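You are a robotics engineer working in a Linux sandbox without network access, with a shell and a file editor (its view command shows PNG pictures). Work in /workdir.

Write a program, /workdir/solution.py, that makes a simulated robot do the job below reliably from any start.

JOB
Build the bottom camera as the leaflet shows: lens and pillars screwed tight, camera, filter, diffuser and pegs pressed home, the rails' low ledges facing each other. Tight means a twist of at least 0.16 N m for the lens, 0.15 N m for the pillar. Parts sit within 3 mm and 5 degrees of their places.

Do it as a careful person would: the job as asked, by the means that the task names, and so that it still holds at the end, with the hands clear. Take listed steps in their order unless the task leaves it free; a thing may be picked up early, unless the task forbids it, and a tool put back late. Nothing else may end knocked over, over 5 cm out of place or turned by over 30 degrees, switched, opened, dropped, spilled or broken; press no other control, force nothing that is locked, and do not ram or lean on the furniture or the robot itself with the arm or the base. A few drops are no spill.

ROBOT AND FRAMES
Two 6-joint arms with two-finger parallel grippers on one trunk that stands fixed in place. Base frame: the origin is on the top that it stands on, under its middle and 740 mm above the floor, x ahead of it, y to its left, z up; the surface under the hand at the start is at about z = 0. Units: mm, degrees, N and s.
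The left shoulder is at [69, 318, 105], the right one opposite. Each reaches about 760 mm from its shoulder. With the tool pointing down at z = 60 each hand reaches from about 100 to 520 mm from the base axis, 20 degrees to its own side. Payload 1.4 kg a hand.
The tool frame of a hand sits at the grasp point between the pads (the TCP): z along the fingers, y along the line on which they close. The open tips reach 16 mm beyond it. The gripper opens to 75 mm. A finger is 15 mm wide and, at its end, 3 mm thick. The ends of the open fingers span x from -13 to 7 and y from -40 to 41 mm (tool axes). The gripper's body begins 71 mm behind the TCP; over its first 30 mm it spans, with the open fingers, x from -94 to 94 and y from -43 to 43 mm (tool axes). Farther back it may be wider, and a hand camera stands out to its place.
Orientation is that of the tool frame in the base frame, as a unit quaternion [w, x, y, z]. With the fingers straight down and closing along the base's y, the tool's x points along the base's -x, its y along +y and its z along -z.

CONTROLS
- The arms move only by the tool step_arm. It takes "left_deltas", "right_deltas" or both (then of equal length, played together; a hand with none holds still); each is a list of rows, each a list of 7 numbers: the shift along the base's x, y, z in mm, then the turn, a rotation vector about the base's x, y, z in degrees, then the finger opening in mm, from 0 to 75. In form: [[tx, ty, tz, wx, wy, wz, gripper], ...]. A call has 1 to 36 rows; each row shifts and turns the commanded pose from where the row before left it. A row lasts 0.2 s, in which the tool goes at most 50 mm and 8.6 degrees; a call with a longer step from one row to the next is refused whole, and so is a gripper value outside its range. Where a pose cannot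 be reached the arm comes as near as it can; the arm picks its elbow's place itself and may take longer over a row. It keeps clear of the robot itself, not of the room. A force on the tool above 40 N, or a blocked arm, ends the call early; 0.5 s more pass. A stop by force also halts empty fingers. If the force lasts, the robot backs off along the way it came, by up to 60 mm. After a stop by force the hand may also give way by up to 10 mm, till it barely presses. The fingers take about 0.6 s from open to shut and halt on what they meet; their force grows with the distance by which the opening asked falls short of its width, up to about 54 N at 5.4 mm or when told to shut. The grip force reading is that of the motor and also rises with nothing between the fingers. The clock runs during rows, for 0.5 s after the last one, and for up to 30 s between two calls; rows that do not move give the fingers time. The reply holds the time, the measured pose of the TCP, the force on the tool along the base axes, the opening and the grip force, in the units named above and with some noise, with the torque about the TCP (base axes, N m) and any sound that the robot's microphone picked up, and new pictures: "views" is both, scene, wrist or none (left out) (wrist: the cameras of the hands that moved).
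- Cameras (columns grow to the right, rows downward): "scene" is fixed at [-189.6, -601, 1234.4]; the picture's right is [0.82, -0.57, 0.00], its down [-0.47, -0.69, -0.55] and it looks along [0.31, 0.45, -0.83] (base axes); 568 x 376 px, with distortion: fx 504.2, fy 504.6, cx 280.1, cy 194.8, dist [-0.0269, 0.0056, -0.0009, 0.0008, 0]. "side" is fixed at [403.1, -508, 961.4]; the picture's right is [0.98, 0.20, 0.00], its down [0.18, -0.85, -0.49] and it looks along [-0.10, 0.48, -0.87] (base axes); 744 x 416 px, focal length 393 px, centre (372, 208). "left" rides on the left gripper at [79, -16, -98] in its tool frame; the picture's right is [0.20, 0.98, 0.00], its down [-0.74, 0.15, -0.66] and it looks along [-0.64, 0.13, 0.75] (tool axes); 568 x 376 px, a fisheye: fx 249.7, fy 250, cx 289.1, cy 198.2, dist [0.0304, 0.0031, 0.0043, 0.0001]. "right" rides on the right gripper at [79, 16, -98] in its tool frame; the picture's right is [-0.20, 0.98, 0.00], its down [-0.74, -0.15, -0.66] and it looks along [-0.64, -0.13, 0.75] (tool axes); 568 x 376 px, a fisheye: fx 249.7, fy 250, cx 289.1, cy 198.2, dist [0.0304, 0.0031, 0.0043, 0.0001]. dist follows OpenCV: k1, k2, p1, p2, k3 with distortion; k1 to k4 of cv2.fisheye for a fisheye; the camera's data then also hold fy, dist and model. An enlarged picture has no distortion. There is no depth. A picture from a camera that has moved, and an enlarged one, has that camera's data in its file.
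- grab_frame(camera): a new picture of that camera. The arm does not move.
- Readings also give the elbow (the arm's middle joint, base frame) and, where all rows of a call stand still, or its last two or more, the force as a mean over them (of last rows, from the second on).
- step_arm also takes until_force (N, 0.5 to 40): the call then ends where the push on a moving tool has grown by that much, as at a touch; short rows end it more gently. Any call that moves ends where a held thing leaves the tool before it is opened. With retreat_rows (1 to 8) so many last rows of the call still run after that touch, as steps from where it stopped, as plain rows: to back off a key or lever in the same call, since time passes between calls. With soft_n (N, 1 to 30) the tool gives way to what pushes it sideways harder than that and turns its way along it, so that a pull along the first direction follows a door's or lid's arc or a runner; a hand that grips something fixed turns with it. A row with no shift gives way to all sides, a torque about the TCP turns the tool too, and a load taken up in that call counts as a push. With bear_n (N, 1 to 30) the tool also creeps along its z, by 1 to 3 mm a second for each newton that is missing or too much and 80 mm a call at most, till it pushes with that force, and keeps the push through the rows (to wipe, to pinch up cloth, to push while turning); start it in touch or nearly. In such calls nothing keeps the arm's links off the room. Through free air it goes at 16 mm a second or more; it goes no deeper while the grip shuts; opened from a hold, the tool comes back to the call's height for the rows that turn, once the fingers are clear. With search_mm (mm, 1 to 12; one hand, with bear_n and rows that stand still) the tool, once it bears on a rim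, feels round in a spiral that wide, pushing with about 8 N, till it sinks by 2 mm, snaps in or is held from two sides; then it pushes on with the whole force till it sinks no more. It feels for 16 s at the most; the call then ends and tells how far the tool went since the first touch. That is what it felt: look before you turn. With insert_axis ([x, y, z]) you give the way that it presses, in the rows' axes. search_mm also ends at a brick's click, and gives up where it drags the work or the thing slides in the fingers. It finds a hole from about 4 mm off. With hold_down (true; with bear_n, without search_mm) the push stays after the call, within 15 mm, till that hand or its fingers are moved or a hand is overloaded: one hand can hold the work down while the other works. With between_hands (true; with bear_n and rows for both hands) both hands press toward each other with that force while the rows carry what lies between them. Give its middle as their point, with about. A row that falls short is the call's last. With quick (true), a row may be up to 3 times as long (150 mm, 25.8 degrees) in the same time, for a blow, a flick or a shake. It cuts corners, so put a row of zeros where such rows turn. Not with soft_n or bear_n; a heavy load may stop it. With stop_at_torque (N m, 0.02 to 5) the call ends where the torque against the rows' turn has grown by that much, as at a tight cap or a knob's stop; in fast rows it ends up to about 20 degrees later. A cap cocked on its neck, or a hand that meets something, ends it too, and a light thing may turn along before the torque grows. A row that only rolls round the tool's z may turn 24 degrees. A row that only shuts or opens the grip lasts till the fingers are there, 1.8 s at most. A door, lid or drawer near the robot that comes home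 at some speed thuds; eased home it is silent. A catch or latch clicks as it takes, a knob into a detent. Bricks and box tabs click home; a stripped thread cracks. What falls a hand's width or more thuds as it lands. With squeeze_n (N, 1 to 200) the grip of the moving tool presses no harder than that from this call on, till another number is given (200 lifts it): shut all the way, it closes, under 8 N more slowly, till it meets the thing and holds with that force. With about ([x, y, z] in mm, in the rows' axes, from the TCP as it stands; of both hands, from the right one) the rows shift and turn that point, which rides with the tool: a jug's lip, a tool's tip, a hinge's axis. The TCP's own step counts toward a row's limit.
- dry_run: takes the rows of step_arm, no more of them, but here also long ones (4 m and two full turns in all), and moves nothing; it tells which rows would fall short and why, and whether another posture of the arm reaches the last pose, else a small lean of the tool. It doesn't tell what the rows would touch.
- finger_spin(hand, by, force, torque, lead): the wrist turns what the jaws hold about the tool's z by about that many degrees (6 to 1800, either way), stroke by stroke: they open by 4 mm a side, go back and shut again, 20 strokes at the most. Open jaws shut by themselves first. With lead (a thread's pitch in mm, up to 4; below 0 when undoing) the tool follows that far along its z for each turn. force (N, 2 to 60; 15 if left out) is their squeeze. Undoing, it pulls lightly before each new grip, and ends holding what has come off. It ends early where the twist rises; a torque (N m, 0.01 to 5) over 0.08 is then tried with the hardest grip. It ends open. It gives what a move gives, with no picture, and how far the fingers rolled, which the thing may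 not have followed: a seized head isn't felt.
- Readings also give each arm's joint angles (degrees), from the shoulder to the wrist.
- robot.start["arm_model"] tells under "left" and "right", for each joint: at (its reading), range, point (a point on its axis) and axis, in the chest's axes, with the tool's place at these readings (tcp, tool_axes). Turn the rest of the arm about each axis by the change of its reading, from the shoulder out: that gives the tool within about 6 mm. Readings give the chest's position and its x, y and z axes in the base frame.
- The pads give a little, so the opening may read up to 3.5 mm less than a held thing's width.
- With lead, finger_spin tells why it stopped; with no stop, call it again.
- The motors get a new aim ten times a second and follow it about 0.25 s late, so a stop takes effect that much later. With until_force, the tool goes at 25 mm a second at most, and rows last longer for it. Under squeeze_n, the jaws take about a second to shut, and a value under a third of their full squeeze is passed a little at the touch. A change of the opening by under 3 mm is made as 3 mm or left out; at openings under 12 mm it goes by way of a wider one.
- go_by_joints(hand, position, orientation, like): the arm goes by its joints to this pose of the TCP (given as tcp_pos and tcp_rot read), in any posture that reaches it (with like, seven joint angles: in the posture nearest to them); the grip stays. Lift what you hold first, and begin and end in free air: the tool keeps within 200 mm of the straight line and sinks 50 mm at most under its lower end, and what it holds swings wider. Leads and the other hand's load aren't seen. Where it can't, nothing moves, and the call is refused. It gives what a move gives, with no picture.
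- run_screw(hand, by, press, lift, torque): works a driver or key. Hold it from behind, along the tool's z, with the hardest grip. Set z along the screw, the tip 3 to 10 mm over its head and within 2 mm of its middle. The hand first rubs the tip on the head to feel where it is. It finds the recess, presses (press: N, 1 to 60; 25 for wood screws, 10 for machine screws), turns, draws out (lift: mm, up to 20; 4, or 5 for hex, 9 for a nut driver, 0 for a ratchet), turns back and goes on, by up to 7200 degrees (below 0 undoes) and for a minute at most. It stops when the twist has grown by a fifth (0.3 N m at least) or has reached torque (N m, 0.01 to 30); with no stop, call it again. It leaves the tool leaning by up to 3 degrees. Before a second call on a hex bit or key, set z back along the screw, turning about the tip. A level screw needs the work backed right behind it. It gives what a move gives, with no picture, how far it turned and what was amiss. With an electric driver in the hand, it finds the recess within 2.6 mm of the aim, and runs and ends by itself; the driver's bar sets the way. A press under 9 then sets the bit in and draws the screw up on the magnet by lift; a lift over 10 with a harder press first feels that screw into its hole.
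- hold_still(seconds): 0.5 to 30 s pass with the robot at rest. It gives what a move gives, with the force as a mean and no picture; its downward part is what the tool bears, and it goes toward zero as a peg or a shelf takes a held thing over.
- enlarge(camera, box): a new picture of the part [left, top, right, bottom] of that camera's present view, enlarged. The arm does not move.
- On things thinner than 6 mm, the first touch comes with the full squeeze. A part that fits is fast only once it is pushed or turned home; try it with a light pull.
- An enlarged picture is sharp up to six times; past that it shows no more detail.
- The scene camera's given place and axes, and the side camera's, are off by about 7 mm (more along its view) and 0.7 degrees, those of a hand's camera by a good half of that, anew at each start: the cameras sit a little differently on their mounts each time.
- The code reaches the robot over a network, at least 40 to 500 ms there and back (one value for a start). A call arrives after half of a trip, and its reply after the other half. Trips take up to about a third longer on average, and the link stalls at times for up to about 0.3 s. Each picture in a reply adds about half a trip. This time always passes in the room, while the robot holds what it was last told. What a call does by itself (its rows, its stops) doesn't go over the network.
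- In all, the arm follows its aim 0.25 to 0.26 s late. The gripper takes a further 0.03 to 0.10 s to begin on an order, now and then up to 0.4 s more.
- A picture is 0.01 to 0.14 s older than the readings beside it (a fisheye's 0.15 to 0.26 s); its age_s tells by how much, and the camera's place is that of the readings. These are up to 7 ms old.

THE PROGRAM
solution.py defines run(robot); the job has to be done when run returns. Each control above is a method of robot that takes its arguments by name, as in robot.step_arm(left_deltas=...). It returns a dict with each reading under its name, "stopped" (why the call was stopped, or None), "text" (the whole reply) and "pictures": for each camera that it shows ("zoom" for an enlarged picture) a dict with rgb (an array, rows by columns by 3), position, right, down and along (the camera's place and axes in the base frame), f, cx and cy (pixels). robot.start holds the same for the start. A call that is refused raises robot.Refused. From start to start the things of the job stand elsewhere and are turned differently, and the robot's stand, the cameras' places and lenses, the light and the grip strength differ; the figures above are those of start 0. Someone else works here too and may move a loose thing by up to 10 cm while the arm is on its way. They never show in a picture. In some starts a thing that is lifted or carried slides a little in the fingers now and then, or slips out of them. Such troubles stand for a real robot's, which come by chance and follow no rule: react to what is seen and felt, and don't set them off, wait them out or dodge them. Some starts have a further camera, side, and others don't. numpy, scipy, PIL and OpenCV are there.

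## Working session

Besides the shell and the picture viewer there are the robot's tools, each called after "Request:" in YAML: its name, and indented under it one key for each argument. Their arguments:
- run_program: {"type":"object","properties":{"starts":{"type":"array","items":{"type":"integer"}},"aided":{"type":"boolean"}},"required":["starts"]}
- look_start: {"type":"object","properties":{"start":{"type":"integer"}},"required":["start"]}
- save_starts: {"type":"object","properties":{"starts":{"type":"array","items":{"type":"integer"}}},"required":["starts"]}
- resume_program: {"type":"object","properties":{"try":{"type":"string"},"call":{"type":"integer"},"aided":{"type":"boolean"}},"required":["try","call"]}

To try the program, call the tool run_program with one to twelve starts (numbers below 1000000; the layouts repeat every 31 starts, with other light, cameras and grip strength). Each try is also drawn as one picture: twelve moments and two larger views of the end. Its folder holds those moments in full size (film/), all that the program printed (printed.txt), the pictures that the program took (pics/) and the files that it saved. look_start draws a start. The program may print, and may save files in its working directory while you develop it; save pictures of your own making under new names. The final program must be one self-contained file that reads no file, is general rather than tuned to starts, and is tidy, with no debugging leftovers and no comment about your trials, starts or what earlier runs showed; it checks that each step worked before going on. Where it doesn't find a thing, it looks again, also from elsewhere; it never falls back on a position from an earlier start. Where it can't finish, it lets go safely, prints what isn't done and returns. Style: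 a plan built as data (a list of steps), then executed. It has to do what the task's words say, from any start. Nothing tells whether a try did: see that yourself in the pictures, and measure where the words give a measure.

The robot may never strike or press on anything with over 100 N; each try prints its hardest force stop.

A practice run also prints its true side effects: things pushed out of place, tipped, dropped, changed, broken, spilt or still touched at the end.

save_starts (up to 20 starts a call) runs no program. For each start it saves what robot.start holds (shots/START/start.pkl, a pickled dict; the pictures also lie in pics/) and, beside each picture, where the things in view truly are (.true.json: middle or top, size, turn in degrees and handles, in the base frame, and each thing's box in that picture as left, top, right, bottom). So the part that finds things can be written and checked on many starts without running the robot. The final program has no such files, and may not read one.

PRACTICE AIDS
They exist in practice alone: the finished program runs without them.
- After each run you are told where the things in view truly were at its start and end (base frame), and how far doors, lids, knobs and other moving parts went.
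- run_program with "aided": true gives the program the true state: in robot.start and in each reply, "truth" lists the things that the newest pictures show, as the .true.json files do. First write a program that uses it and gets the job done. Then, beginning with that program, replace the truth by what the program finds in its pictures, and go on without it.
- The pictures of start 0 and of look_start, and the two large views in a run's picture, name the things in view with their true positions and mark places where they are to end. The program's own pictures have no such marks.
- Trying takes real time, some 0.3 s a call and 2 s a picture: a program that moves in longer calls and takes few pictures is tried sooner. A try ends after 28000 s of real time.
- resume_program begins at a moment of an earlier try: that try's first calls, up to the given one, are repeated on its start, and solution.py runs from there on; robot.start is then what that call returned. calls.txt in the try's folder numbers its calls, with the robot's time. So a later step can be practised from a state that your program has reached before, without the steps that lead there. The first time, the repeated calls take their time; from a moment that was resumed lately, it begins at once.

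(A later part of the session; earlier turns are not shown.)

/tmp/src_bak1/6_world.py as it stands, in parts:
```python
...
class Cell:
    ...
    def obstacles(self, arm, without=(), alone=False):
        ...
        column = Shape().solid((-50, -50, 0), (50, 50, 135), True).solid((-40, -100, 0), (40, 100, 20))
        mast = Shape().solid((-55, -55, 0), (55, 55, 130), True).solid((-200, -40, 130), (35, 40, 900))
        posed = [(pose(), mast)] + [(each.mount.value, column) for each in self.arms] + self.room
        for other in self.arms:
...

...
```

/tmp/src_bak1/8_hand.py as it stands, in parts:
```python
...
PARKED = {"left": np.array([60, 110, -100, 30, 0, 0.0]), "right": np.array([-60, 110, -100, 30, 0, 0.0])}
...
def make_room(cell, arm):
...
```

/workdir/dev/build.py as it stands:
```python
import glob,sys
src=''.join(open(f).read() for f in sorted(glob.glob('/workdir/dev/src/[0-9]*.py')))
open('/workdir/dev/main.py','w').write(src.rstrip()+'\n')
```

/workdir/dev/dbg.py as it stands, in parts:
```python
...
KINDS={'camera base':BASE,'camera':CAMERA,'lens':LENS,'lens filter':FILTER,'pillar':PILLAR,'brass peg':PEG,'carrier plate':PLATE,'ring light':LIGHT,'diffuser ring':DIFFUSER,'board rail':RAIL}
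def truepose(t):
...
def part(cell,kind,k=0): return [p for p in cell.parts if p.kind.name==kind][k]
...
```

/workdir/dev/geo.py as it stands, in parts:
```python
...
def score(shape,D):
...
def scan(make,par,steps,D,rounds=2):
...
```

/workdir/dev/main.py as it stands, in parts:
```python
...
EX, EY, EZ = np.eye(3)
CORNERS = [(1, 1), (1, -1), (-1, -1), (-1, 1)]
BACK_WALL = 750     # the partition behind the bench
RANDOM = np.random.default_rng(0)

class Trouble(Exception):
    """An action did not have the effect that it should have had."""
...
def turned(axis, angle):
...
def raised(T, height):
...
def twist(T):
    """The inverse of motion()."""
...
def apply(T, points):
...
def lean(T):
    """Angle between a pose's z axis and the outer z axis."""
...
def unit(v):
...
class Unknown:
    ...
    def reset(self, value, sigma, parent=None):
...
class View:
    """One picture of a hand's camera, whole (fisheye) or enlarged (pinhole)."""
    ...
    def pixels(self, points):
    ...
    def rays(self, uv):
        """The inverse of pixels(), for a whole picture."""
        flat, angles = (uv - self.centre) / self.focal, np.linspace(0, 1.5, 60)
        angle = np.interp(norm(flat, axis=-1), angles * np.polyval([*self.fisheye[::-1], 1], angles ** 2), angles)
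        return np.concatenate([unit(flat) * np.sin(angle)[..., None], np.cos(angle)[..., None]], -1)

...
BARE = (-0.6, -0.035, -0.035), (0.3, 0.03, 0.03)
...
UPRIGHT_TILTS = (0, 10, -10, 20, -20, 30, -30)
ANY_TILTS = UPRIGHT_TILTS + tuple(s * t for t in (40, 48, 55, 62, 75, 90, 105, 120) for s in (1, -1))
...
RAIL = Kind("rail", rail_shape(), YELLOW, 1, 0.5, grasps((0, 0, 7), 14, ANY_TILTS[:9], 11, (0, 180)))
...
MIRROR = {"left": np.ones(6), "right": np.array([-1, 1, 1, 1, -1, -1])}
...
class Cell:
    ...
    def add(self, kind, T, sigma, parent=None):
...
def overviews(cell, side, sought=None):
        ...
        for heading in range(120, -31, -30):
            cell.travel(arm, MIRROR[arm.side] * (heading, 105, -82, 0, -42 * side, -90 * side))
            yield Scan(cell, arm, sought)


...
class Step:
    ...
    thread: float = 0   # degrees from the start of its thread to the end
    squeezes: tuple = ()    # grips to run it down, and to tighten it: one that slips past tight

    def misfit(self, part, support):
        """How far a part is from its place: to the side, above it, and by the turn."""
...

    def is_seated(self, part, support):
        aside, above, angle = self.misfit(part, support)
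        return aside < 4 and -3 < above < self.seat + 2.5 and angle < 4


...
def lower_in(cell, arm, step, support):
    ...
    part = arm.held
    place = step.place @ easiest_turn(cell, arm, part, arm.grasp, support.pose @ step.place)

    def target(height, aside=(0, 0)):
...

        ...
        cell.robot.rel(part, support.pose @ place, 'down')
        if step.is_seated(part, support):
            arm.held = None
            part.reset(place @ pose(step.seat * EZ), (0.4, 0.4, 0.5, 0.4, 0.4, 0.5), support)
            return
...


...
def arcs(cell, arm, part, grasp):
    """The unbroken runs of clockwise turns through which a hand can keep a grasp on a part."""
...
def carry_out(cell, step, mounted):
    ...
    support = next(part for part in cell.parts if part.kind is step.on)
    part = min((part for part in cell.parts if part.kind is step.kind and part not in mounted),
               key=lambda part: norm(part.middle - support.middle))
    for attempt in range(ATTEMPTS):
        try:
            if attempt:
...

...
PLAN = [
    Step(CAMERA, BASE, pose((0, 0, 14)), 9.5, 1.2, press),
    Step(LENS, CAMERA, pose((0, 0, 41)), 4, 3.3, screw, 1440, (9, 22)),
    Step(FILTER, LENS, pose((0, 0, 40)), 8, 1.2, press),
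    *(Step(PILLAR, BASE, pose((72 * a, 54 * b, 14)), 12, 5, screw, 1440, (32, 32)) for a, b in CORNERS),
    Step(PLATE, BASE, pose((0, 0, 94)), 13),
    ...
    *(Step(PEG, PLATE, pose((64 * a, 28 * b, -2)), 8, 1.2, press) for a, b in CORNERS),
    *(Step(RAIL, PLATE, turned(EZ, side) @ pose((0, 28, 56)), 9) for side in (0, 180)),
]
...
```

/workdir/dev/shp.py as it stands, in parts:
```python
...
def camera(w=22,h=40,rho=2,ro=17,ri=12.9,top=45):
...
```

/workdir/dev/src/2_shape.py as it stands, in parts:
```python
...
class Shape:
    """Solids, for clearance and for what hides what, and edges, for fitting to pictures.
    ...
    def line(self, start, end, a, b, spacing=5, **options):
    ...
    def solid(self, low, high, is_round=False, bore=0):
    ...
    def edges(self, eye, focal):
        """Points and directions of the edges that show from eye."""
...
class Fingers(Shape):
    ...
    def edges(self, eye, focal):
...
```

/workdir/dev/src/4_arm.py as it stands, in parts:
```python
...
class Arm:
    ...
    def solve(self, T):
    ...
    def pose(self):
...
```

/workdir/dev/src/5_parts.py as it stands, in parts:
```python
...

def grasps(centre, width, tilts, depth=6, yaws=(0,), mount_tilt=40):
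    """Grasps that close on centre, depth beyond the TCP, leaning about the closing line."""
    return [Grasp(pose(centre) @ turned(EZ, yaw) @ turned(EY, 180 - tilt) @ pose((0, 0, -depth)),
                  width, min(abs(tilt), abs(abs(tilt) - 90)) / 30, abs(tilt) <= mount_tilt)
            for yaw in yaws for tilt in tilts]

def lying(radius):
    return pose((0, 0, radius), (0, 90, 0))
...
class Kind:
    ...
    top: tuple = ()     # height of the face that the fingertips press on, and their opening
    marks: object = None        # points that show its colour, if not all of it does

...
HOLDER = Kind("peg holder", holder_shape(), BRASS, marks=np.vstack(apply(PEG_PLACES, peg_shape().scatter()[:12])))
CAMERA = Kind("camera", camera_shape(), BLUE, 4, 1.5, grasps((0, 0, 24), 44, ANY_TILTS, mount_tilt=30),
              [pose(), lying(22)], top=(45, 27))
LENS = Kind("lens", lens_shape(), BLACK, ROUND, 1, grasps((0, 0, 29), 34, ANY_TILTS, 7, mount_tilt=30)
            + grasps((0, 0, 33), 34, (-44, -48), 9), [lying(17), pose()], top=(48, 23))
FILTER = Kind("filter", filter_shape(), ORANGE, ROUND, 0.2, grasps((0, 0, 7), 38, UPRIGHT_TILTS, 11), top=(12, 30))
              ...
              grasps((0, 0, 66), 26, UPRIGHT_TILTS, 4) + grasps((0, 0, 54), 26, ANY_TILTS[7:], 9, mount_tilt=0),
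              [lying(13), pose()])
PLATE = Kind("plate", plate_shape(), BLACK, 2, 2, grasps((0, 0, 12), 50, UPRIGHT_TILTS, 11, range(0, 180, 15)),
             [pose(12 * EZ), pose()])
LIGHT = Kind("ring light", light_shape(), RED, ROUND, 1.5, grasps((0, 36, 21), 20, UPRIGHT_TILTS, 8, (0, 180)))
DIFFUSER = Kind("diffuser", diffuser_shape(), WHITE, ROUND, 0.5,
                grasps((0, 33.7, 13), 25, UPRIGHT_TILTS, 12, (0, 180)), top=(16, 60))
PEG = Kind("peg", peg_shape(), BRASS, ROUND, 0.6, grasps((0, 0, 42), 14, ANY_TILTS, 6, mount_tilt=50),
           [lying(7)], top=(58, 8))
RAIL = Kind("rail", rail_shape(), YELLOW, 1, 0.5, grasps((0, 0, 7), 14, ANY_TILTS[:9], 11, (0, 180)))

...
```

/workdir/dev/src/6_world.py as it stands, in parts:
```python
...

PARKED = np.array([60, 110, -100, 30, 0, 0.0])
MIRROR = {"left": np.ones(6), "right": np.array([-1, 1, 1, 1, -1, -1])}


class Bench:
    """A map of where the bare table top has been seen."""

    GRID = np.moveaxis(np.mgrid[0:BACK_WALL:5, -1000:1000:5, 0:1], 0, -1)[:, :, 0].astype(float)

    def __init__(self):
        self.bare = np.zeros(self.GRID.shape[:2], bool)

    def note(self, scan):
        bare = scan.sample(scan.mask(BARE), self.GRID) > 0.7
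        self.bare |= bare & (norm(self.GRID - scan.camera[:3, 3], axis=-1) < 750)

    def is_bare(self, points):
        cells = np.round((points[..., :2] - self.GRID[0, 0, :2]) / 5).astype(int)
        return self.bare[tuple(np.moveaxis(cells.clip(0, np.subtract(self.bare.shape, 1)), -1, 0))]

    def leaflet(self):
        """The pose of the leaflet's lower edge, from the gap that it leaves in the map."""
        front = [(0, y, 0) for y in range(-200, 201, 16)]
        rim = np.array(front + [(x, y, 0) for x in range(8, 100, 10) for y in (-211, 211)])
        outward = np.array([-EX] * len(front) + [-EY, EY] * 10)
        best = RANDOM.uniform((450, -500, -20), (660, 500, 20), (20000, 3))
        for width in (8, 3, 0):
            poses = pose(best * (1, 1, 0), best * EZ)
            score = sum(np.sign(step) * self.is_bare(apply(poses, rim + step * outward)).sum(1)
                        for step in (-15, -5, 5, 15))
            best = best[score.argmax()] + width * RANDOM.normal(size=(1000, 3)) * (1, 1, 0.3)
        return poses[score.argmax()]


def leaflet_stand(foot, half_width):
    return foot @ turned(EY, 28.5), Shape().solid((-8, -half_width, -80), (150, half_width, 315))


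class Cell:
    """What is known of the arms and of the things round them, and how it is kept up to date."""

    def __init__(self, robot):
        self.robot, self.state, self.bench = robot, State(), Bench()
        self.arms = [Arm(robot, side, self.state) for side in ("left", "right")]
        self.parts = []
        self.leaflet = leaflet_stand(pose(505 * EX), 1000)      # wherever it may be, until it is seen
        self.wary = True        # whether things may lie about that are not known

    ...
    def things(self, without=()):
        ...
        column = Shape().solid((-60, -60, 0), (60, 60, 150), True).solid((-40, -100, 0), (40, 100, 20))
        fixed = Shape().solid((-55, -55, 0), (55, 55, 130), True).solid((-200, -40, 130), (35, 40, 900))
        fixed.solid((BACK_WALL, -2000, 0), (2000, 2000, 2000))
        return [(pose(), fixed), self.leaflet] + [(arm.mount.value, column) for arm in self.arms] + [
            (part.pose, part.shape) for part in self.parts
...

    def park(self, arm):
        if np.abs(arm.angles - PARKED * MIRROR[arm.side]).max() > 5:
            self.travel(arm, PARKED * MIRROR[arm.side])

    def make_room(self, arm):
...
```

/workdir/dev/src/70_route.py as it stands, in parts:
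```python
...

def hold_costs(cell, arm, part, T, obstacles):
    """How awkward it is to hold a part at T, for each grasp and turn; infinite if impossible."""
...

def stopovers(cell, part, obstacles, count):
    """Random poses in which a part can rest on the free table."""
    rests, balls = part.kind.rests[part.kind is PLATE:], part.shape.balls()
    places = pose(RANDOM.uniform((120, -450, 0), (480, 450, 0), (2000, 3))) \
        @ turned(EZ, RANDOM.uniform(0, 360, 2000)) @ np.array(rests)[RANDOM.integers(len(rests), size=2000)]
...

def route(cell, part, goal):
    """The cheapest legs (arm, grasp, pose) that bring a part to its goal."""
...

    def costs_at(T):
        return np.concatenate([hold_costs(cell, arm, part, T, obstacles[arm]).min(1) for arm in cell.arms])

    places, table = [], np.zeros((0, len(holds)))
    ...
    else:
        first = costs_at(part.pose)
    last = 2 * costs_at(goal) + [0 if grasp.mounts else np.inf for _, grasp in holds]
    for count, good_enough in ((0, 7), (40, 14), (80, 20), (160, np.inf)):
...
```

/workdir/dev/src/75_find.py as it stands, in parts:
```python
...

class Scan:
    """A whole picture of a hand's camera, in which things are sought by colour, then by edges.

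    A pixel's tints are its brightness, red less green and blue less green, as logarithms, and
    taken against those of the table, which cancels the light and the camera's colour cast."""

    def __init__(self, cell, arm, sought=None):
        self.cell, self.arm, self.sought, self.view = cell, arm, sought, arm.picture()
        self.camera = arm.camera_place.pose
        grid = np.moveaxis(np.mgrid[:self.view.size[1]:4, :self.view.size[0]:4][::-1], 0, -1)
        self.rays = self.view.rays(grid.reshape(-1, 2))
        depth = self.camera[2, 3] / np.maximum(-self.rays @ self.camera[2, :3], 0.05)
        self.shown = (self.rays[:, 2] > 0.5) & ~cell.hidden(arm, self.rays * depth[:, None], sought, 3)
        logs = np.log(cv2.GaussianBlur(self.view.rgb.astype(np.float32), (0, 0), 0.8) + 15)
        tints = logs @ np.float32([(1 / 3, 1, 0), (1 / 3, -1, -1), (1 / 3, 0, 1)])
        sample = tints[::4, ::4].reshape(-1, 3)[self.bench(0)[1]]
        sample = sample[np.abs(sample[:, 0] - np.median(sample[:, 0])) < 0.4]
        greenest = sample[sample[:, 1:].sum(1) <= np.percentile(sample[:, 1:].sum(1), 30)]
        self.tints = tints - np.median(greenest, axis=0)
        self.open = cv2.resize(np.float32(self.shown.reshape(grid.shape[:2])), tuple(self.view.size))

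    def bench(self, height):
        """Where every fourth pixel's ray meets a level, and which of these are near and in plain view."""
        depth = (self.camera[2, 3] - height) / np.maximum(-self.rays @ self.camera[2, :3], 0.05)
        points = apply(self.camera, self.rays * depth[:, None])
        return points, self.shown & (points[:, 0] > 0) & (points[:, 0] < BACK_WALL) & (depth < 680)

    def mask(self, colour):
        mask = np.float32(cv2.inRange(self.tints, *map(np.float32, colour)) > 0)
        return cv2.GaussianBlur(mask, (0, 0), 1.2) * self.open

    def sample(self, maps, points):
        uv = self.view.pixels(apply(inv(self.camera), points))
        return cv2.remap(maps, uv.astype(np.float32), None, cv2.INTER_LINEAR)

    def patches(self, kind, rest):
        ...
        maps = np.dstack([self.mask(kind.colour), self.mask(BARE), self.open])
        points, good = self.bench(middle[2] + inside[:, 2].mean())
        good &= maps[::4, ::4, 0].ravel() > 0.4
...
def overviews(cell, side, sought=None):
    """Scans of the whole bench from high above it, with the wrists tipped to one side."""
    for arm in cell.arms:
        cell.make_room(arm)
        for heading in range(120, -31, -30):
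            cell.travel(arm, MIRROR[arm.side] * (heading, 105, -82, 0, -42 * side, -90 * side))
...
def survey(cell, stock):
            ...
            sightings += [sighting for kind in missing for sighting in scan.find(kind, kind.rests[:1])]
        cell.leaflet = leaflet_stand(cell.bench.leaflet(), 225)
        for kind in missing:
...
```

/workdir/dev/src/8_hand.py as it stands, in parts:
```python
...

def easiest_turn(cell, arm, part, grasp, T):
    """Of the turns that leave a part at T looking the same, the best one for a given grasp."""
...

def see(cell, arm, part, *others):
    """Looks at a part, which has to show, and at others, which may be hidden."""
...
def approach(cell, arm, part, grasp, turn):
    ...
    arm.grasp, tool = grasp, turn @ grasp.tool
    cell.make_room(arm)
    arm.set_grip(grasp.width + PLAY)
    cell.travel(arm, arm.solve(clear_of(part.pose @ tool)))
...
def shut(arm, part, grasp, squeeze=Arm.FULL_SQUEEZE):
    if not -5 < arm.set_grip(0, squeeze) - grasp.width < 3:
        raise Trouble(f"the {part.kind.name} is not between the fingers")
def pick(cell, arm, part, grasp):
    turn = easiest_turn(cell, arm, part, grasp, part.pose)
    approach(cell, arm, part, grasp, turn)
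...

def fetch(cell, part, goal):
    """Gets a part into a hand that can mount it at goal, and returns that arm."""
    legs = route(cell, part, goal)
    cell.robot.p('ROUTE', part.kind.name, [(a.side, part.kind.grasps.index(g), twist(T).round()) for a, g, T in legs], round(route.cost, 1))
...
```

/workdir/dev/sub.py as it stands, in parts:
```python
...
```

View /workdir/pics/m.png

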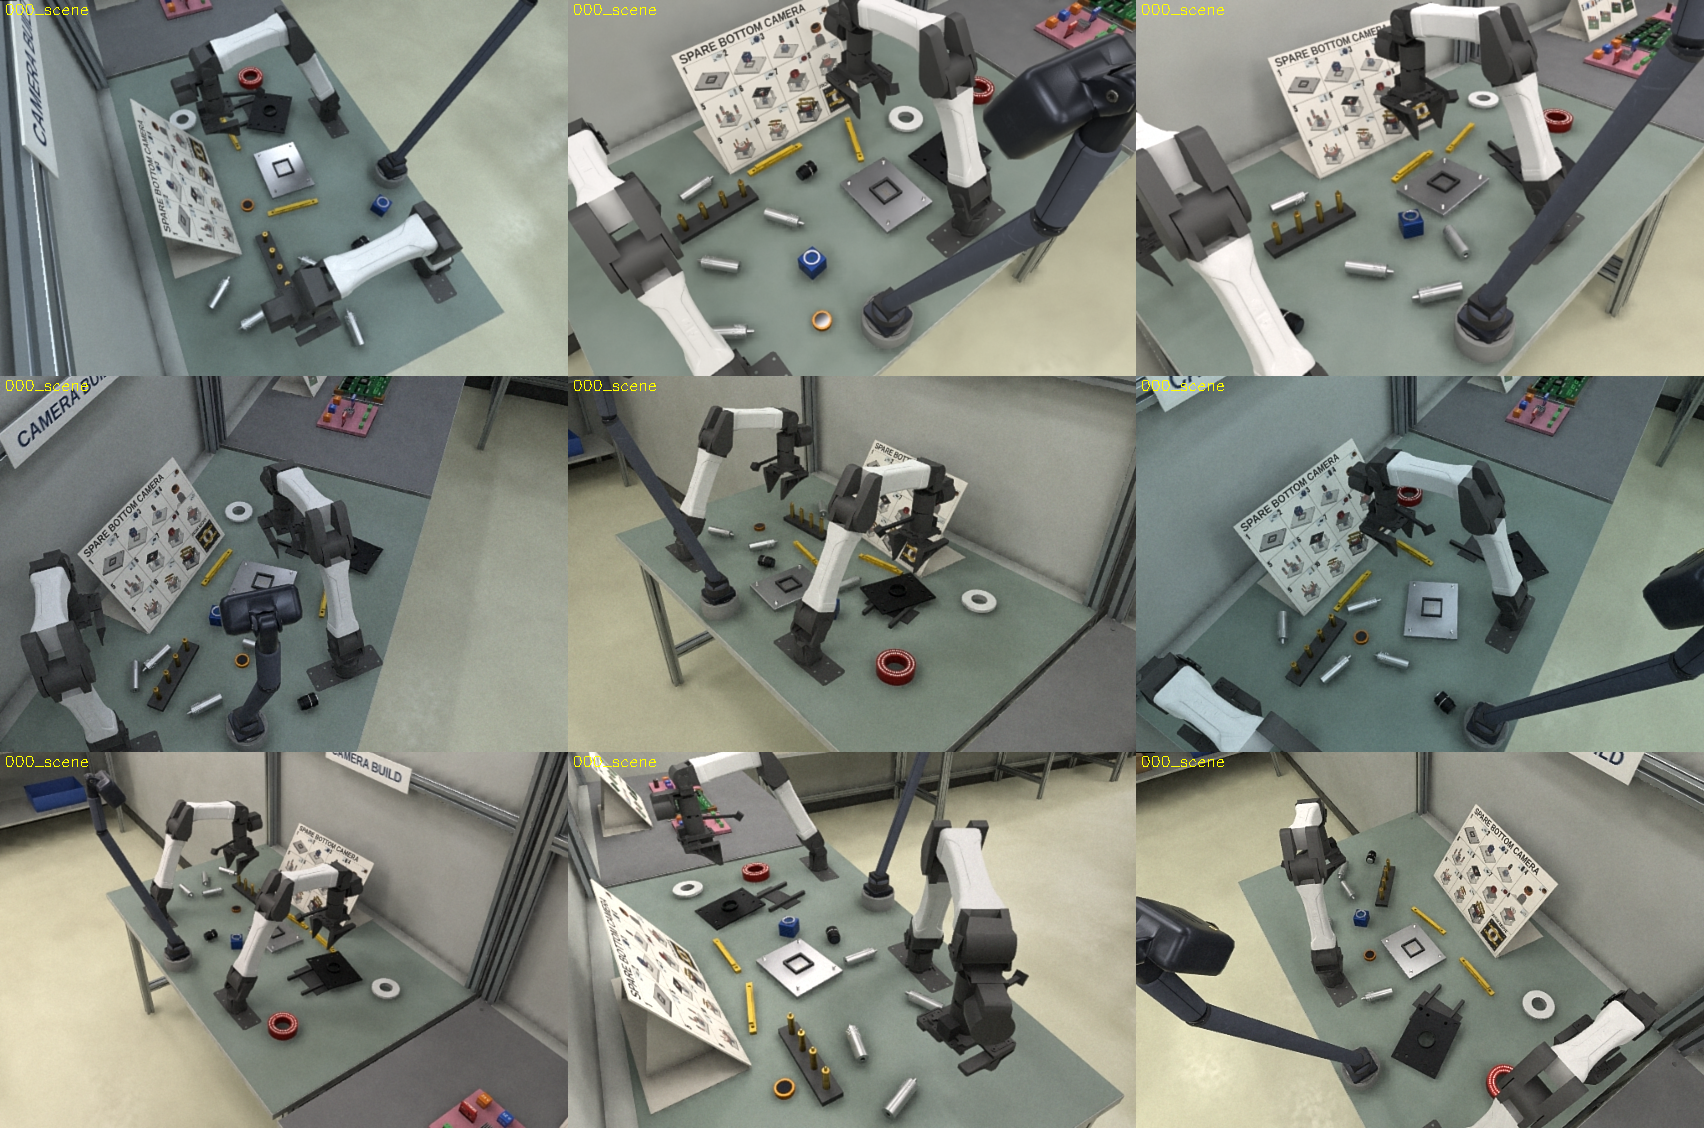

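```bash
cd /workdir/dev; cat > e1.py <<'E'
from sub import sub
s=open('src/6_world.py').read()
a=s.index('class Bench:'); b=s.index('class Cell:')
s=s[:a]+'''class Bench:
    """The table, with a map of where its bare top has been seen, and the leaflet on it.

    Its frame lies at the middle of the back edge, with x pointing into the wall behind it."""

    DEPTH, WIDTH = 810, 1300
    GRID = np.moveaxis(np.mgrid[-600:1100:5, -1100:1100:5, 0:1], 0, -1)[:, :, 0].astype(float)

    def __init__(self):
        self.pose, self.bare = pose(750 * EX), np.zeros(self.GRID.shape[:2], bool)
        self.leaflet = None

    def is_on(self, points):
        x, y, _ = np.moveaxis(apply(inv(self.pose), points), -1, 0)
        return (-self.DEPTH < x) & (x < 0) & (np.abs(y) < self.WIDTH / 2 + 100)

    def is_bare(self, points):
        cells = np.round((points[..., :2] - self.GRID[0, 0, :2]) / 5).astype(int)
        return self.bare[tuple(np.moveaxis(cells.clip(0, np.subtract(self.bare.shape, 1)), -1, 0))]

    def note(self, scan):
        near = norm(self.GRID - scan.camera[:3, 3], axis=-1) < 750
        self.bare |= (scan.sample(scan.mask(BARE), self.GRID) > 0.7) & near & self.is_on(self.GRID)

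    def best_pose(self, low, high, score):
        """The flat pose with the highest score, from ranges of x, y and turn in the bench's frame."""
        tried = RANDOM.uniform(low, high, (10000, 3))
        for width in (20, 8, 3, 0):
            poses = self.pose @ pose(tried * (1, 1, 0), tried * EZ)
            best = np.argsort(-score(poses))[:10]
            tried = (tried[best] + width * RANDOM.normal(size=(100, 1, 3)) * (1, 1, 0.15)).reshape(-1, 3)
        return poses[best[0]]

    def find_top(self, scan):
        """Places the table where a picture of the whole scene shows its colour."""
        top = scan.sample(1.5 * scan.mask(BARE) - 0.5 * scan.open, self.GRID)
        self.bare = top
        inner = RANDOM.uniform((-self.DEPTH, -self.WIDTH / 2, 0), (0, self.WIDTH / 2, 0), (150, 3))
        rim = np.array([(x, y, 0) for x in (-self.DEPTH, 0) for y in range(-640, 641, 64)])
        inward = np.where(rim[:, :1] < 0, 20 * EX, -20 * EX)
        self.pose = self.best_pose((-550, -700, -70), (150, 700, 70), lambda poses: sum(
            weight * self.is_bare(apply(poses, points)).mean(1)
            for weight, points in ((3, inner), (1, rim + inward), (-1, rim - inward))))
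        self.bare = np.zeros(top.shape, bool)

    def find_leaflet(self):
        """Places the leaflet's lower edge by the gap that it leaves in the map."""
        front = [(0, y, 0) for y in range(-200, 201, 16)]
        rim = np.array(front + [(x, y, 0) for x in range(8, 100, 10) for y in (-211, 211)])
        outward = np.array([-EX] * len(front) + [-EY, EY] * 10)
        self.leaflet = self.best_pose((-290, -400, -20), (-110, 400, 20), lambda poses: sum(
            np.sign(step) * self.is_bare(apply(poses, rim + step * outward)).sum(1) for step in (-15, -5, 5, 15)))

    def things(self):
        """The wall and the leaflet; until that is seen, every place where it may stand."""
        foot, half = (self.pose @ pose(-250 * EX), 600) if self.leaflet is None else (self.leaflet, 225)
        return [(self.pose, Shape().solid((0, -2000, -2000), (2000, 2000, 2000))),
                (foot @ turned(EY, 28.5), Shape().solid((-8, -half, -80), (150, half, 315)))]


'''+s[b:]
s=s.replace('''        self.leaflet = leaflet_stand(pose(505 * EX), 1000)      # wherever it may be, until it is seen
''','').replace('''        fixed = Shape().solid((-55, -55, 0), (55, 55, 130), True).solid((-200, -40, 130), (35, 40, 900))
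        fixed.solid((BACK_WALL, -2000, 0), (2000, 2000, 2000))
        return [(pose(), fixed), self.leaflet] + [''','''        mast = Shape().solid((-55, -55, 0), (55, 55, 130), True).solid((-200, -40, 130), (35, 40, 900))
        return self.bench.things() + [(pose(), mast)] + [''')
open('src/6_world.py','w').write(s)
sub('1_geo',('BACK_WALL = 750     # the partition behind the bench\n',''))
s=open('src/75_find.py').read()
a=s.index('class Scan:'); b=s.index('    def mask(')
s=s[:a]+'''class Scan:
    """A whole picture, of a hand's camera or the scene's, in which things are sought by colour and edges.

    A pixel's tints are its brightness, red less green and blue less green, as logarithms, and
    taken against those of the table, which cancels the light and the camera's colour cast."""

    def __init__(self, cell, arm=None, sought=None):
        self.cell, self.arm, self.sought = cell, arm, sought
        self.view = arm.picture() if arm else View(cell.robot.start["pictures"]["scene"])
        self.camera = arm.camera_place.pose if arm else self.view.read_pose
        grid = np.moveaxis(np.mgrid[:self.view.size[1]:4, :self.view.size[0]:4][::-1], 0, -1)
        self.rays = self.view.rays(grid.reshape(-1, 2))
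        self.shown = self.rays[:, 2] > 0.5
        if arm:
            self.shown &= ~cell.hidden(arm, apply(inv(self.camera), self.level(0)[0]), sought, 3)
        logs = np.log(cv2.GaussianBlur(self.view.rgb.astype(np.float32), (0, 0), 0.8) + 15)
        tints = logs @ np.float32([(1 / 3, 1, 0), (1 / 3, -1, -1), (1 / 3, 0, 1)])
        sample = tints[::4, ::4].reshape(-1, 3)[self.level(0)[1]]
        if len(sample) < 50:
            raise Trouble("the table is out of sight")
        sample = sample[np.abs(sample[:, 0] - np.median(sample[:, 0])) < 0.4]
        greenest = sample[sample[:, 1:].sum(1) <= np.percentile(sample[:, 1:].sum(1), 30)]
        self.tints = tints - np.median(greenest, axis=0)
        self.open = cv2.resize(np.float32(self.shown.reshape(grid.shape[:2])), tuple(self.view.size))

    def level(self, height):
        """Where every fourth pixel's ray meets a level, and which of these are near and in plain view."""
        depth = (self.camera[2, 3] - height) / np.maximum(-self.rays @ self.camera[2, :3], 0.05)
        points = apply(self.camera, self.rays * depth[:, None])
        near = depth < 680 if self.arm else norm(points - 250 * EX, axis=1) < 400
        return points, self.shown & near & self.cell.bench.is_on(points)

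'''+s[b:]
s=s.replace('self.bench(middle','self.level(middle').replace('cell.leaflet = leaflet_stand(cell.bench.leaflet(), 225)','cell.bench.find_leaflet()')
s=s.replace('''    for arm in cell.arms:
        arm.renew_aim()
''','''    cell.bench.find_top(Scan(cell))
    for arm in cell.arms:
        arm.renew_aim()
''')
s=s.replace('''        uv = self.view.pixels(apply(inv(self.camera), points))
''','''        uv = self.view.pixels(apply(inv(self.camera), points)).clip(-9, 9999)
''')
open('src/75_find.py','w').write(s)
sub('3_vision',('''        """The inverse of pixels(), for a whole picture."""
        flat, angles = (uv - self.centre) / self.focal, np.linspace(0, 1.5, 60)
''','''        """The inverse of pixels()."""
        flat, angles = (uv - self.centre) / self.focal, np.linspace(0, 1.5, 60)
        if self.fisheye is None:
            return unit(np.c_[flat, np.ones(len(flat))])
'''))
E
python e1.py; python build.py; cat > t4.py <<'E'
from sv import *
class FR:
    def p(s,*a): pass
ims=[]
for s in range(16):
    d=pickle.load(open(f'/workdir/shots/{s}/start.pkl','rb')); R=FR(); R.start=d; cell=Cell(R); sc=Scan(cell); t0=time.process_time(); cell.bench.find_top(sc); B=cell.bench
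    p=d['pictures']['scene']; print(s,twist(B.pose).round(1),p['rgb'].shape,p.get('model'),p.get('dist'),round(time.process_time()-t0,1))
    im=sc.view.rgb[:,:,::-1].copy(); im[sc.mask(BARE)>.5,1]=220
    P=np.array([(0,-650,0),(0,650,0),(-810,650,0),(-810,-650,0),(0,-650,0.)]); P=np.vstack([np.linspace(a,b,100) for a,b in zip(P,P[1:])])
    for u in sc.view.pixels(apply(inv(sc.camera)@B.pose,P)).clip(-9,999): cv2.circle(im,tuple(u.astype(int)),2,(0,0,255),-1)
    ims.append(cv2.resize(im,(426,282)))
cv2.imwrite('/workdir/pics/m.png',np.vstack([np.hstack(ims[i:i+4]) for i in range(0,16,4)]))
E
python t4.py
```

```text
0 [762.5  13.9   0.    0.    0.   -0.1] (376, 568, 3) radial [-0.03  0.01 -0.    0.    0.  ] 0.5
1 [771.5  41.3   0.    0.    0.   -1.4] (376, 568, 3) radial [-0.03  0.01 -0.    0.    0.  ] 0.3
2 [735.7 223.4   0.    0.    0.    0.1] (376, 568, 3) radial [-0.03  0.01 -0.    0.    0.  ] 0.6
3 [746.7 142.8   0.    0.    0.    0.5] (376, 568, 3) radial [-0.03  0.01 -0.    0.    0.  ] 0.2
4 [ 739.7 -309.6    0.     0.     0.    -1. ] (376, 568, 3) radial [-0.03  0.01 -0.    0.    0.  ] 0.3
5 [760.6 -84.4   0.    0.    0.    0.2] (376, 568, 3) radial [-0.03  0.01 -0.    0.    0.  ] 0.2
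6 [ 752.5 -336.9    0.     0.     0.     0. ] (376, 568, 3) radial [-0.03  0.01 -0.    0.    0.  ] 0.3
7 [751.8 174.3   0.    0.    0.   -0.8] (376, 568, 3) radial [-0.03  0.01 -0.    0.    0.  ] 0.3
8 [764.4 -34.1   0.    0.    0.   -0.5] (376, 568, 3) radial [-0.03  0.01 -0.    0.    0.  ] 0.3
9 [326.7 422.2   0.    0.    0.   64.2] (376, 568, 3) radial [-0.03  0.01 -0.    0.    0.  ] 0.3
10 [ 754.2 -231.     0.     0.     0.     2.6] (376, 568, 3) radial [-0.03  0.01 -0.    0.    0.  ] 0.4
11 [737.   17.2   0.    0.    0.   45. ] (376, 568, 3) radial [-0.03  0.01 -0.    0.    0.  ] 0.4
12 [748.7 -47.7   0.    0.    0.   -1.3] (376, 568, 3) radial [-0.03  0.01 -0.    0.    0.  ] 0.4
13 [ 760.7 -365.3    0.     0.     0.     0.7] (376, 568, 3) radial [-0.03  0.01 -0.    0.    0.  ] 0.3
14 [754.5 -13.7   0.    0.    0.   -0.1] (376, 568, 3) radial [-0.03  0.01 -0.    0.    0.  ] 0.3
15 [749.3 144.4   0.    0.    0.   -0.8] (376, 568, 3) radial [-0.03  0.01 -0.    0.    0.  ] 0.6
```

View /workdir/pics/m.png

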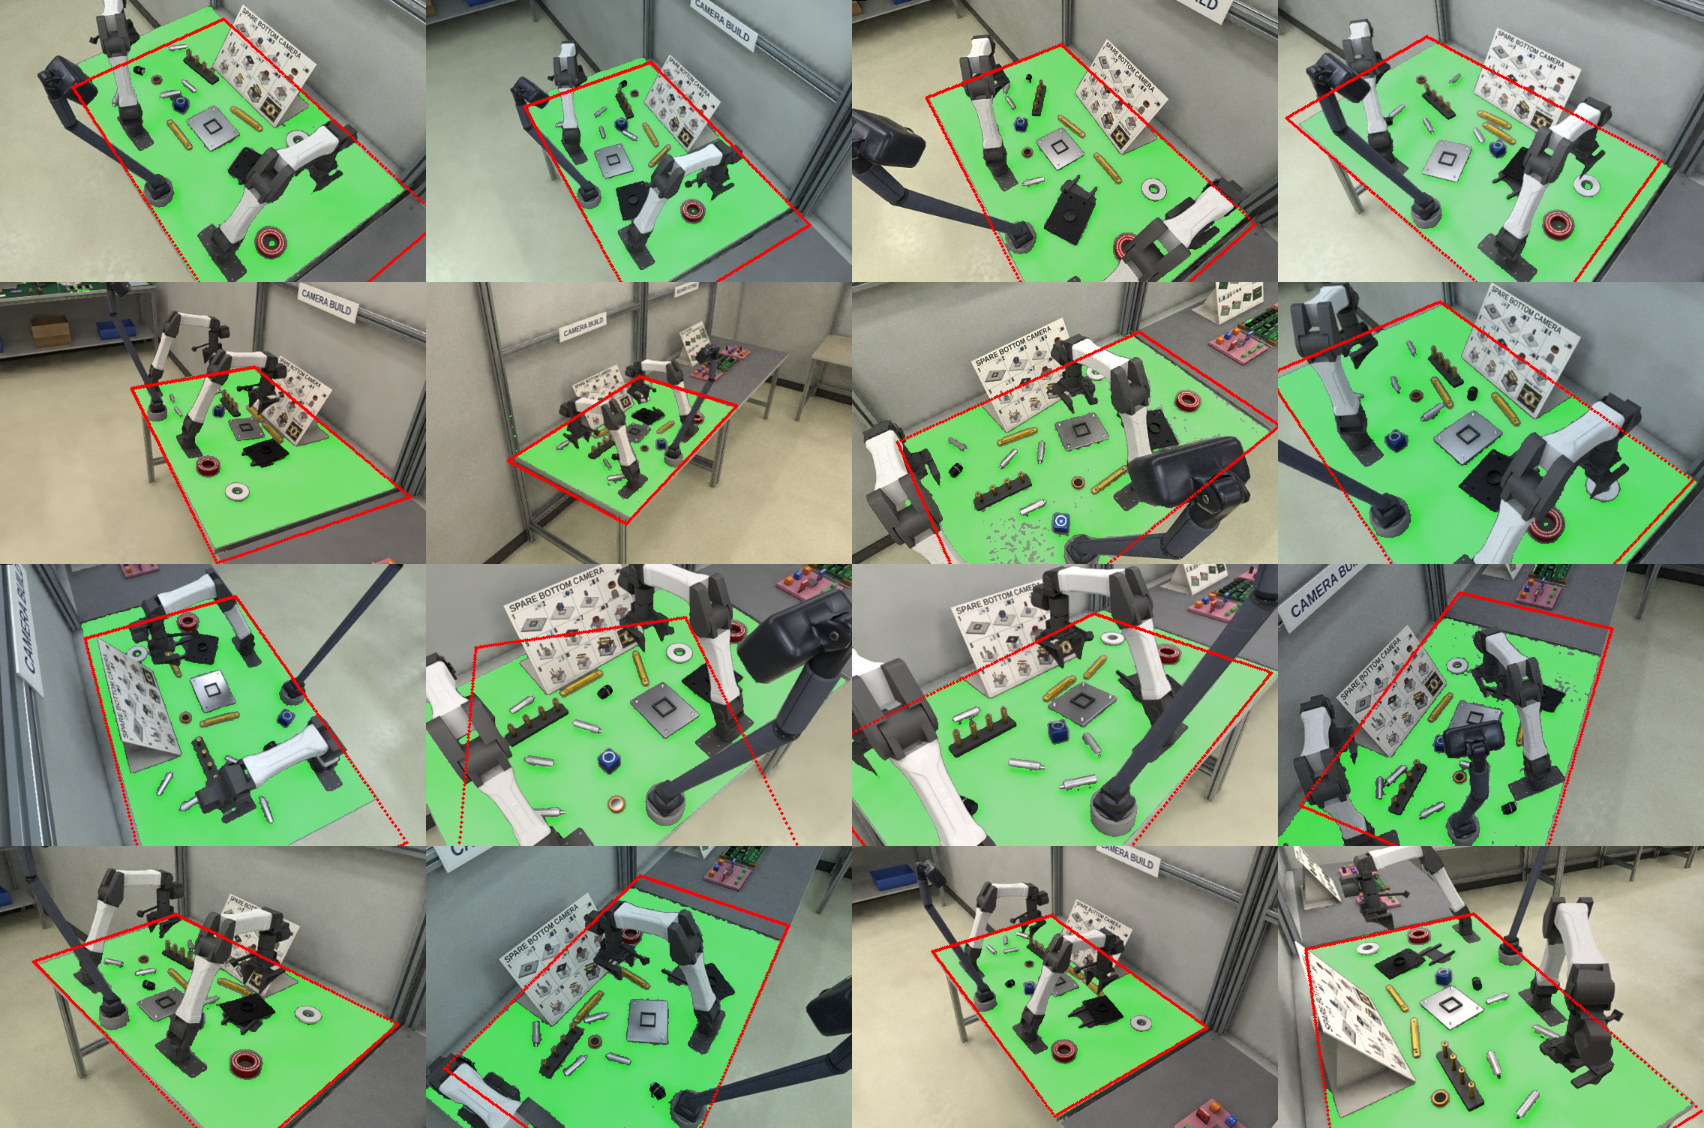

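```bash
cd /workdir/dev; cat > e1.py <<'E'
from sub import sub
s=open('src/6_world.py').read()
a=s.index('    def is_on('); b=s.index('    def is_bare(')
s=s[:a]+'''    def is_on(self, points, T=None):
        return (np.abs(apply(inv(self.pose if T is None else T), points)[..., :2] + self.HALF * (1, 0))
                < self.HALF + 25).all(-1)

'''+s[b:]
s=s.replace('DEPTH, WIDTH = 810, 1300','HALF = np.array([405, 650])')
a=s.index('    def find_top('); b=s.index('    def find_leaflet(')
s=s[:a]+'''    def find_top(self, scan):
        """Places the table round all that a picture of the whole scene shows of its colour."""
        top = 2 * scan.mask(BARE) - scan.open
        seen = RANDOM.choice(self.GRID[scan.sample(top, self.GRID) > 0.5], 100)
        corners = np.array(CORNERS + CORNERS[:1]) * self.HALF
        rim = np.vstack([np.linspace(a, b, 20)[1:-1] for a, b in zip(corners, corners[1:])])
        inside, outside = (np.c_[rim * (1 + step / self.HALF) - self.HALF * (1, 0), 0 * rim[:, 0]] for step in (-20, 20))
        self.pose = self.best_pose((-550, -700, -70), (150, 700, 70), lambda poses: 3 * self.is_on(seen, poses).mean(1)
                                   + (scan.sample(top, apply(poses, inside)).clip(0)
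                                      * scan.sample(-top, apply(poses, outside)).clip(0)).mean(1))

'''+s[b:]
open('src/6_world.py','w').write(s)
E
python e1.py; python build.py; python t4.py | cut -c1-50
```

```text
0 [757.7 156.    0.    0.    0.    0.5] (376, 568,
1 [777.6 128.7   0.    0.    0.   -2.1] (376, 568,
2 [745.2 230.    0.    0.    0.    0.7] (376, 568,
3 [742.2 110.3   0.    0.    0.   -0.5] (376, 568,
4 [ 737.5 -240.8    0.     0.     0.    -0.4] (376
5 [ 759.2 -136.7    0.     0.     0.    -0.4] (376
6 [ 749.8 -273.7    0.     0.     0.     0.4] (376
7 [744.9 147.4   0.    0.    0.   -0.5] (376, 568,
8 [ 758.2 -155.9    0.     0.     0.     0.6] (376
9 [ 757.8 -148.8    0.     0.     0.     0.8] (376
10 [ 765.5 -283.8    0.     0.     0.     1.3] (37
11 [583.5 173.7   0.    0.    0.   45.5] (376, 568
12 [745.5 -49.6   0.    0.    0.   -0.4] (376, 568
13 [ 748.3 -246.7    0.     0.     0.     0.4] (37
14 [755.2  -9.6   0.    0.    0.    0.5] (376, 568
15 [760.  128.3   0.    0.    0.   -0.5] (376, 568
```

```bash
cd /workdir/dev; cat > e1.py <<'E'
from sub import sub
sub('5_parts',('''def grasps(centre, width, tilts, depth=6, yaws=(0,), mount_tilt=40):''','''def grasps(centre, width, tilts, depth=6, yaws=(0,), mount_tilt=30, cost=0):'''),
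('width, min(abs(tilt), abs(abs(tilt) - 90)) / 30, abs','width, cost + min(abs(tilt), abs(abs(tilt) - 90)) / 30, abs'),
(', mount_tilt=30)\n            +',')\n            +'),('ANY_TILTS, mount_tilt=30)','ANY_TILTS)'),
('''def lying(radius):''','''def skews(height, *angles):
    """Poses that lean both ways about a part's x axis, which is across the closing line."""
    return tuple(pose(height * EZ) @ turned(EX, angle) @ pose(-height * EZ)
                 for angle in (0, *angles, *np.negative(angles)))


def lying(radius):'''),
('''    marks: object = None ''','''    skews: tuple = skews(0)     # how far off it may lie for the closing fingers to put it straight
    marks: object = None '''),
('top=(48, 23))','top=(48, 23), skews=skews(29, 15, 30))'),
('''              [lying(13), pose()])''','''              [lying(13), pose()], skews=skews(54, 15, 30))'''),
('''grasps((0, 0, 12), 50, UPRIGHT_TILTS, 11''','''grasps((0, 0, 12), 50, UPRIGHT_TILTS + (38,), 11'''),
('''grasps((0, 36, 21), 20, UPRIGHT_TILTS, 8, (0, 180)))''','''grasps((0, 36, 21), 20, UPRIGHT_TILTS, 8, (0, 180))
             + grasps((0, 35, 24), 22, (38, 44, 50), 11, (0, 180)))'''),
('25, UPRIGHT_TILTS, 12','25, UPRIGHT_TILTS + (38, 44), 12'),
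('''grasps((0, 0, 7), 14, ANY_TILTS[:9], 11, (0, 180)))''','''grasps((0, 0, 7), 14, UPRIGHT_TILTS, 11, (0, 180))
            + [grasp for x in (-42, 42) for grasp in grasps((x, 0, 7), 14, UPRIGHT_TILTS, 11, (0, 180), cost=2)],
            skews=skews(3, 5, 10))'''))
s=open('src/70_route.py').read()
a=s.index('def hold_costs'); b=s.index('def stopovers')
s=s[:a]+'''def opening_for(grasp, turn):
    return grasp.width + PLAY + lean(turn)


def hold_costs(arm, kind, T, obstacles, skew=pose()):
    """How awkward it is to hold a part at T, for each grasp and turn; infinite if impossible."""
    tools = T @ kind.turns @ skew @ np.array([grasp.tool for grasp in kind.grasps])[:, None]
    angles = arm.solve(np.array([tools, clear_of(tools, 0.35), clear_of(tools), raised(tools, LIFT)]))
    slack = arm.linkage.slack(angles).min(0)
    costs = np.where(slack > 3, (15 - slack).clip(0) / 6 + (angles[0, ..., 4] / 45) ** 2, np.inf)
    costs += np.array([[grasp.cost] for grasp in kind.grasps]) + 8 * np.abs(tools[..., 2, 1]) + lean(skew) / 4
    fit = np.isfinite(costs)
    if fit.any():
        gaps = arm.gaps(angles[:3, fit].reshape(-1, 6), obstacles, opening_for(kind.grasps[0], skew))
        near, far = np.reshape(gaps, (2, 3, -1)).min(1)
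        room = np.minimum(near - 1, (far - 6) / 2)
        costs[fit] += np.where(room > 0, (5 - room).clip(0) / 3, np.inf)
    return costs


def easiest_turn(cell, arm, part, grasp, T, leeway=skews(0)):
    """Of the turns that leave a part at T looking the same, or nearly, the best one for a grasp."""
    obstacles, row = cell.obstacles(arm, [part], alone=True), part.kind.grasps.index(grasp)
    costs = np.concatenate([hold_costs(arm, part.kind, T, obstacles, skew)[row] for skew in leeway])
    if not np.isfinite(costs.min()):
        raise Trouble(f"the {part.kind.name} can't be held there")
    turns = np.vstack([part.kind.turns @ skew for skew in leeway])
    rolls = arm.solve(T @ turns @ grasp.tool)[:, 5]
    return turns[np.argmin(costs + np.nan_to_num(np.abs(rolls - arm.angles[5])) / 200)]


'''+s[b:]
s=s.replace('(120, -450, 0), (480, 450, 0)','(60, -520, 0), (500, 520, 0)')
s=s.replace('def route(cell, part, goal):','def route(cell, part, goal, leeway=skews(0)):')
s=s.replace('''    def costs_at(T):
        return np.concatenate([hold_costs(cell, arm, part, T, obstacles[arm]).min(1) for arm in cell.arms])
''','''    def costs_at(T, skews=skews(0)):
        return np.concatenate([np.min([hold_costs(arm, part.kind, T, obstacles[arm], skew) for skew in skews], (0, 2))
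                               for arm in cell.arms])
''').replace('first = costs_at(part.pose)','first = costs_at(part.pose, part.kind.skews)').replace('costs_at(goal)','costs_at(goal, leeway)')
open('src/70_route.py','w').write(s)
s=open('src/8_hand.py').read()
a=s.index('def easiest_turn'); b=s.index('def see(')
s=s[:a]+s[b:]
s=s.replace('''    cell.make_room(arm)
    arm.set_grip(grasp.width + PLAY)''','''    cell.make_room(arm)
    arm.set_grip(opening_for(grasp, turn))''').replace('- grasp.width < 3','- grasp.width < 5')
s=s.replace('turn = easiest_turn(cell, arm, part, grasp, part.pose)','turn = easiest_turn(cell, arm, part, grasp, part.pose, part.kind.skews)')
s=s.replace('def fetch(cell, part, goal):','def fetch(cell, part, goal, leeway):').replace('legs = route(cell, part, goal)','legs = route(cell, part, goal, leeway)')
open('src/8_hand.py','w').write(s)
sub('90_mount',('''slips past tight
''','''slips past tight
    leeway: tuple = skews(0)    # how far from straight it may be put on
'''),
('''    def is_seated(self, part, support):''','''    def is_seated(self, part, support, skew=0):'''),('and angle < 4\n','and angle < 4 + skew\n'),
('''    place = step.place @ easiest_turn(cell, arm, part, arm.grasp, support.pose @ step.place)
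''','''    turn = easiest_turn(cell, arm, part, arm.grasp, support.pose @ step.place, step.leeway)
    place = step.place @ turn
'''),
('''        if step.is_seated(part, support):
            arm.held = None
            part.reset(place @ pose(step.seat * EZ),''','''        if step.is_seated(part, support, lean(turn)):
            arm.held, spin = None, np.degrees(np.arctan2(turn[1, 0], turn[0, 0]))
            part.reset(step.place @ pose(step.seat * EZ, spin * EZ),'''),
('support.pose @ step.place)\n        lower_in','support.pose @ step.place, step.leeway)\n        lower_in'),
('''pose((0, 28, 56)), 9) for''','''pose((0, 28, 56)), 9, leeway=RAIL.skews) for'''),
('''    part = min((part for part in cell.parts if part.kind is step.kind and part not in mounted),
               key=lambda part: norm(part.middle - support.middle))
''','''    part = min((part for part in cell.parts if part.kind is step.kind and part not in mounted),
               key=lambda part: min(hold_costs(arm, part.kind, part.pose, cell.obstacles(arm, [part], alone=True)).min()
                                    for arm in cell.arms))
'''))
sub('6_world',('PARKED = np.array([60, 110, -100, 30, 0, 0.0])\n',''),
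('''        if np.abs(arm.angles - PARKED * MIRROR[arm.side]).max() > 5:
            self.travel(arm, PARKED * MIRROR[arm.side])
''','''        postures = [MIRROR[arm.side] * (heading, 110, -100, 30, 0, 0) for heading in range(60, 141, 20)]
        posture = next((each for each in postures if self.is_free(arm, each)), postures[-1])
        if np.abs(arm.angles - posture).max() > 5:
            self.travel(arm, posture)
'''),
('''    def park(self, arm):''','''    def is_free(self, arm, posture):
        return np.min(arm.gaps(posture[None], self.obstacles(arm, alone=True), 75)) > 25

    def park(self, arm):'''),('-250 * EX), 600)','-250 * EX), 400)'))
sub('75_find',('''            cell.travel(arm, MIRROR[arm.side] * (heading, 105, -82, 0, -42 * side, -90 * side))
            yield Scan(cell, arm, sought)
''','''            posture = MIRROR[arm.side] * (heading, 105, -82, 0, -42 * side, -90 * side)
            if cell.is_free(arm, posture):
                cell.travel(arm, posture)
                yield Scan(cell, arm, sought)
'''))
E
python e1.py; python build.py; cat > t2.py <<'E'
from sv import *
import time
class FR:
    Refused=KeyError
    def p(s,*a): pass
def world(s):
    d=pickle.load(open(f'/workdir/shots/{s}/start.pkl','rb')); R=FR(); R.start=d; cell=Cell(R); T=alltruth(s); B=cell.bench; B.find_top(Scan(cell))
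    for t in T:
        K=KINDS[t['name']]; P=truepose(t)
        cell.add(K,P,resting(1,1))
    B.leaflet=B.pose@pose((-200,0,0)); cell.wary=False; B.bare=B.is_on(B.GRID)
    return cell
if __name__=='__main__':
  for s in map(int,sys.argv[1:]):
    cell=world(s); done=[]; out=[]; t0=time.process_time()
    for step in PLAN:
        sup=part(cell,step.on.name); c=[p for p in cell.parts if p.kind is step.kind and p not in done]
        if not c: continue
        p=min(c,key=lambda part: min(hold_costs(arm, part.kind, part.pose, cell.obstacles(arm, [part], alone=True)).min() for arm in cell.arms))
        done.append(p)
        try: legs=route(cell,p,sup.pose@step.place,step.leeway); o='%d:%.0f'%(len(legs),route.cost)
        except Trouble: 
            ob={a:cell.obstacles(a,[p],alone=True) for a in cell.arms}
            o='FAIL(%s%s)'%tuple('+-'[not any(np.isfinite(hold_costs(a,p.kind,T,ob[a],k)[[bool(m) or g.mounts for g in p.kind.grasps]]).any() for a in cell.arms for k in K)] for T,m,K in ((p.pose,1,p.kind.skews),(sup.pose@step.place,0,step.leeway)))
        p.reset(step.place,resting(1,1),sup)
        if step.thread: o+='a%d'%(7.5*max([len(a) for h in cell.arms for g in p.kind.grasps if g.mounts for a in arcs(cell,h,p,g)],default=0))
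        out.append(step.kind.name[:3]+o)
    print(s,round(time.process_time()-t0),*out,flush=True)
E
(python t2.py 0 1 2 3 4 5 6 7 > /tmp/a.txt 2>&1 &  python t2.py 8 9 10 11 12 13 14 15 > /tmp/b.txt 2>&1; wait); cat /tmp/a.txt /tmp/b.txt | sed 's/a2[0-9][0-9]//g; s/pla1:2 //; s/cam1:. //; s/peg1:[1-5] //g'
```

```text
0 12 len3:15 fil1:3 pil2:9 pil2:9 pil2:11 pil2:9 rin1:6 dif1:3 rai1:8 rai2:16
1 14 len3:18 fil1:3 pil2:13 pil2:9a172 pil2:10 pil2:10 rin1:5 dif1:3 rai1:9 rai1:9
2 17 len3:19 fil1:2 pil2:11 pil3:14 pil2:10 pil2:10 rin1:7 dif2:8 rai1:15 rai1:23
3 17 len3:15 fil1:3 pil2:10 pil2:10 pil2:9 pil2:15 rin1:5 dif1:3 rai1:7 rai1:19
4 21 len3:18 pil3:14 pil3:14 pil2:9 pil3:14 rin1:5 dif1:2 rai1:17 rai1:18
5 18 len3:17 fil1:3 pil2:10 pil3:15 pil3:17 pil2:13 rin1:5 dif1:2 rai1:12 rai1:12
6 18 len2:11 fil1:3 pil2:10 pil2:9 pil2:14 pil2:10 rin1:5 dif2:10 rai2:21 rai1:21
7 13 len3:16 fil1:3 pil2:14 pil2:9 pil2:10 pil2:11 rin1:6 dif1:3 rai1:8 rai1:7
8 25 len3:15 fil1:2 pil2:9 pil3:14 pil3:16 pilFAIL(-+) rin1:5 dif1:2 peg1:6 rai1:9 rai1:12
9 16 len2:14 fil1:4 pil2:12a135 pil2:9 pil2:9 pil3:17 rin1:5 dif1:3 rai2:13 rai2:16
10 19 len2:11 fil2:9 pil2:14 pil2:10 pil2:11 pil2:11 rin1:5 dif2:10 rai1:16 rai1:22
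11 41 len3:20 fil1:3 pil2:14 pil3:15 pil2:9 pil3:20 rin2:13 difFAIL(-+) rai1:5 rai1:13
12 15 len2:11 fil1:3 pil3:14a195 pil3:14a150 pil2:9 pil3:17 rin1:5 dif1:2 rai1:13 rai1:16
13 22 len3:20 fil1:3 pil3:14 pil2:10 pil3:14 pil2:14 rin1:6 dif1:2 peg1:6 rai2:27 raiFAIL(+-)
14 16 len3:16 fil1:4 pil2:9 pil3:14 pil2:10 pil3:15a165 rin1:5 dif1:2 rai1:8 rai2:17
15 15 len2:12 fil1:2 pil2:10 pil2:9 pil3:14 pil2:10 pla2:7 rin1:10 dif2:7 rai1:9 rai2:17
```

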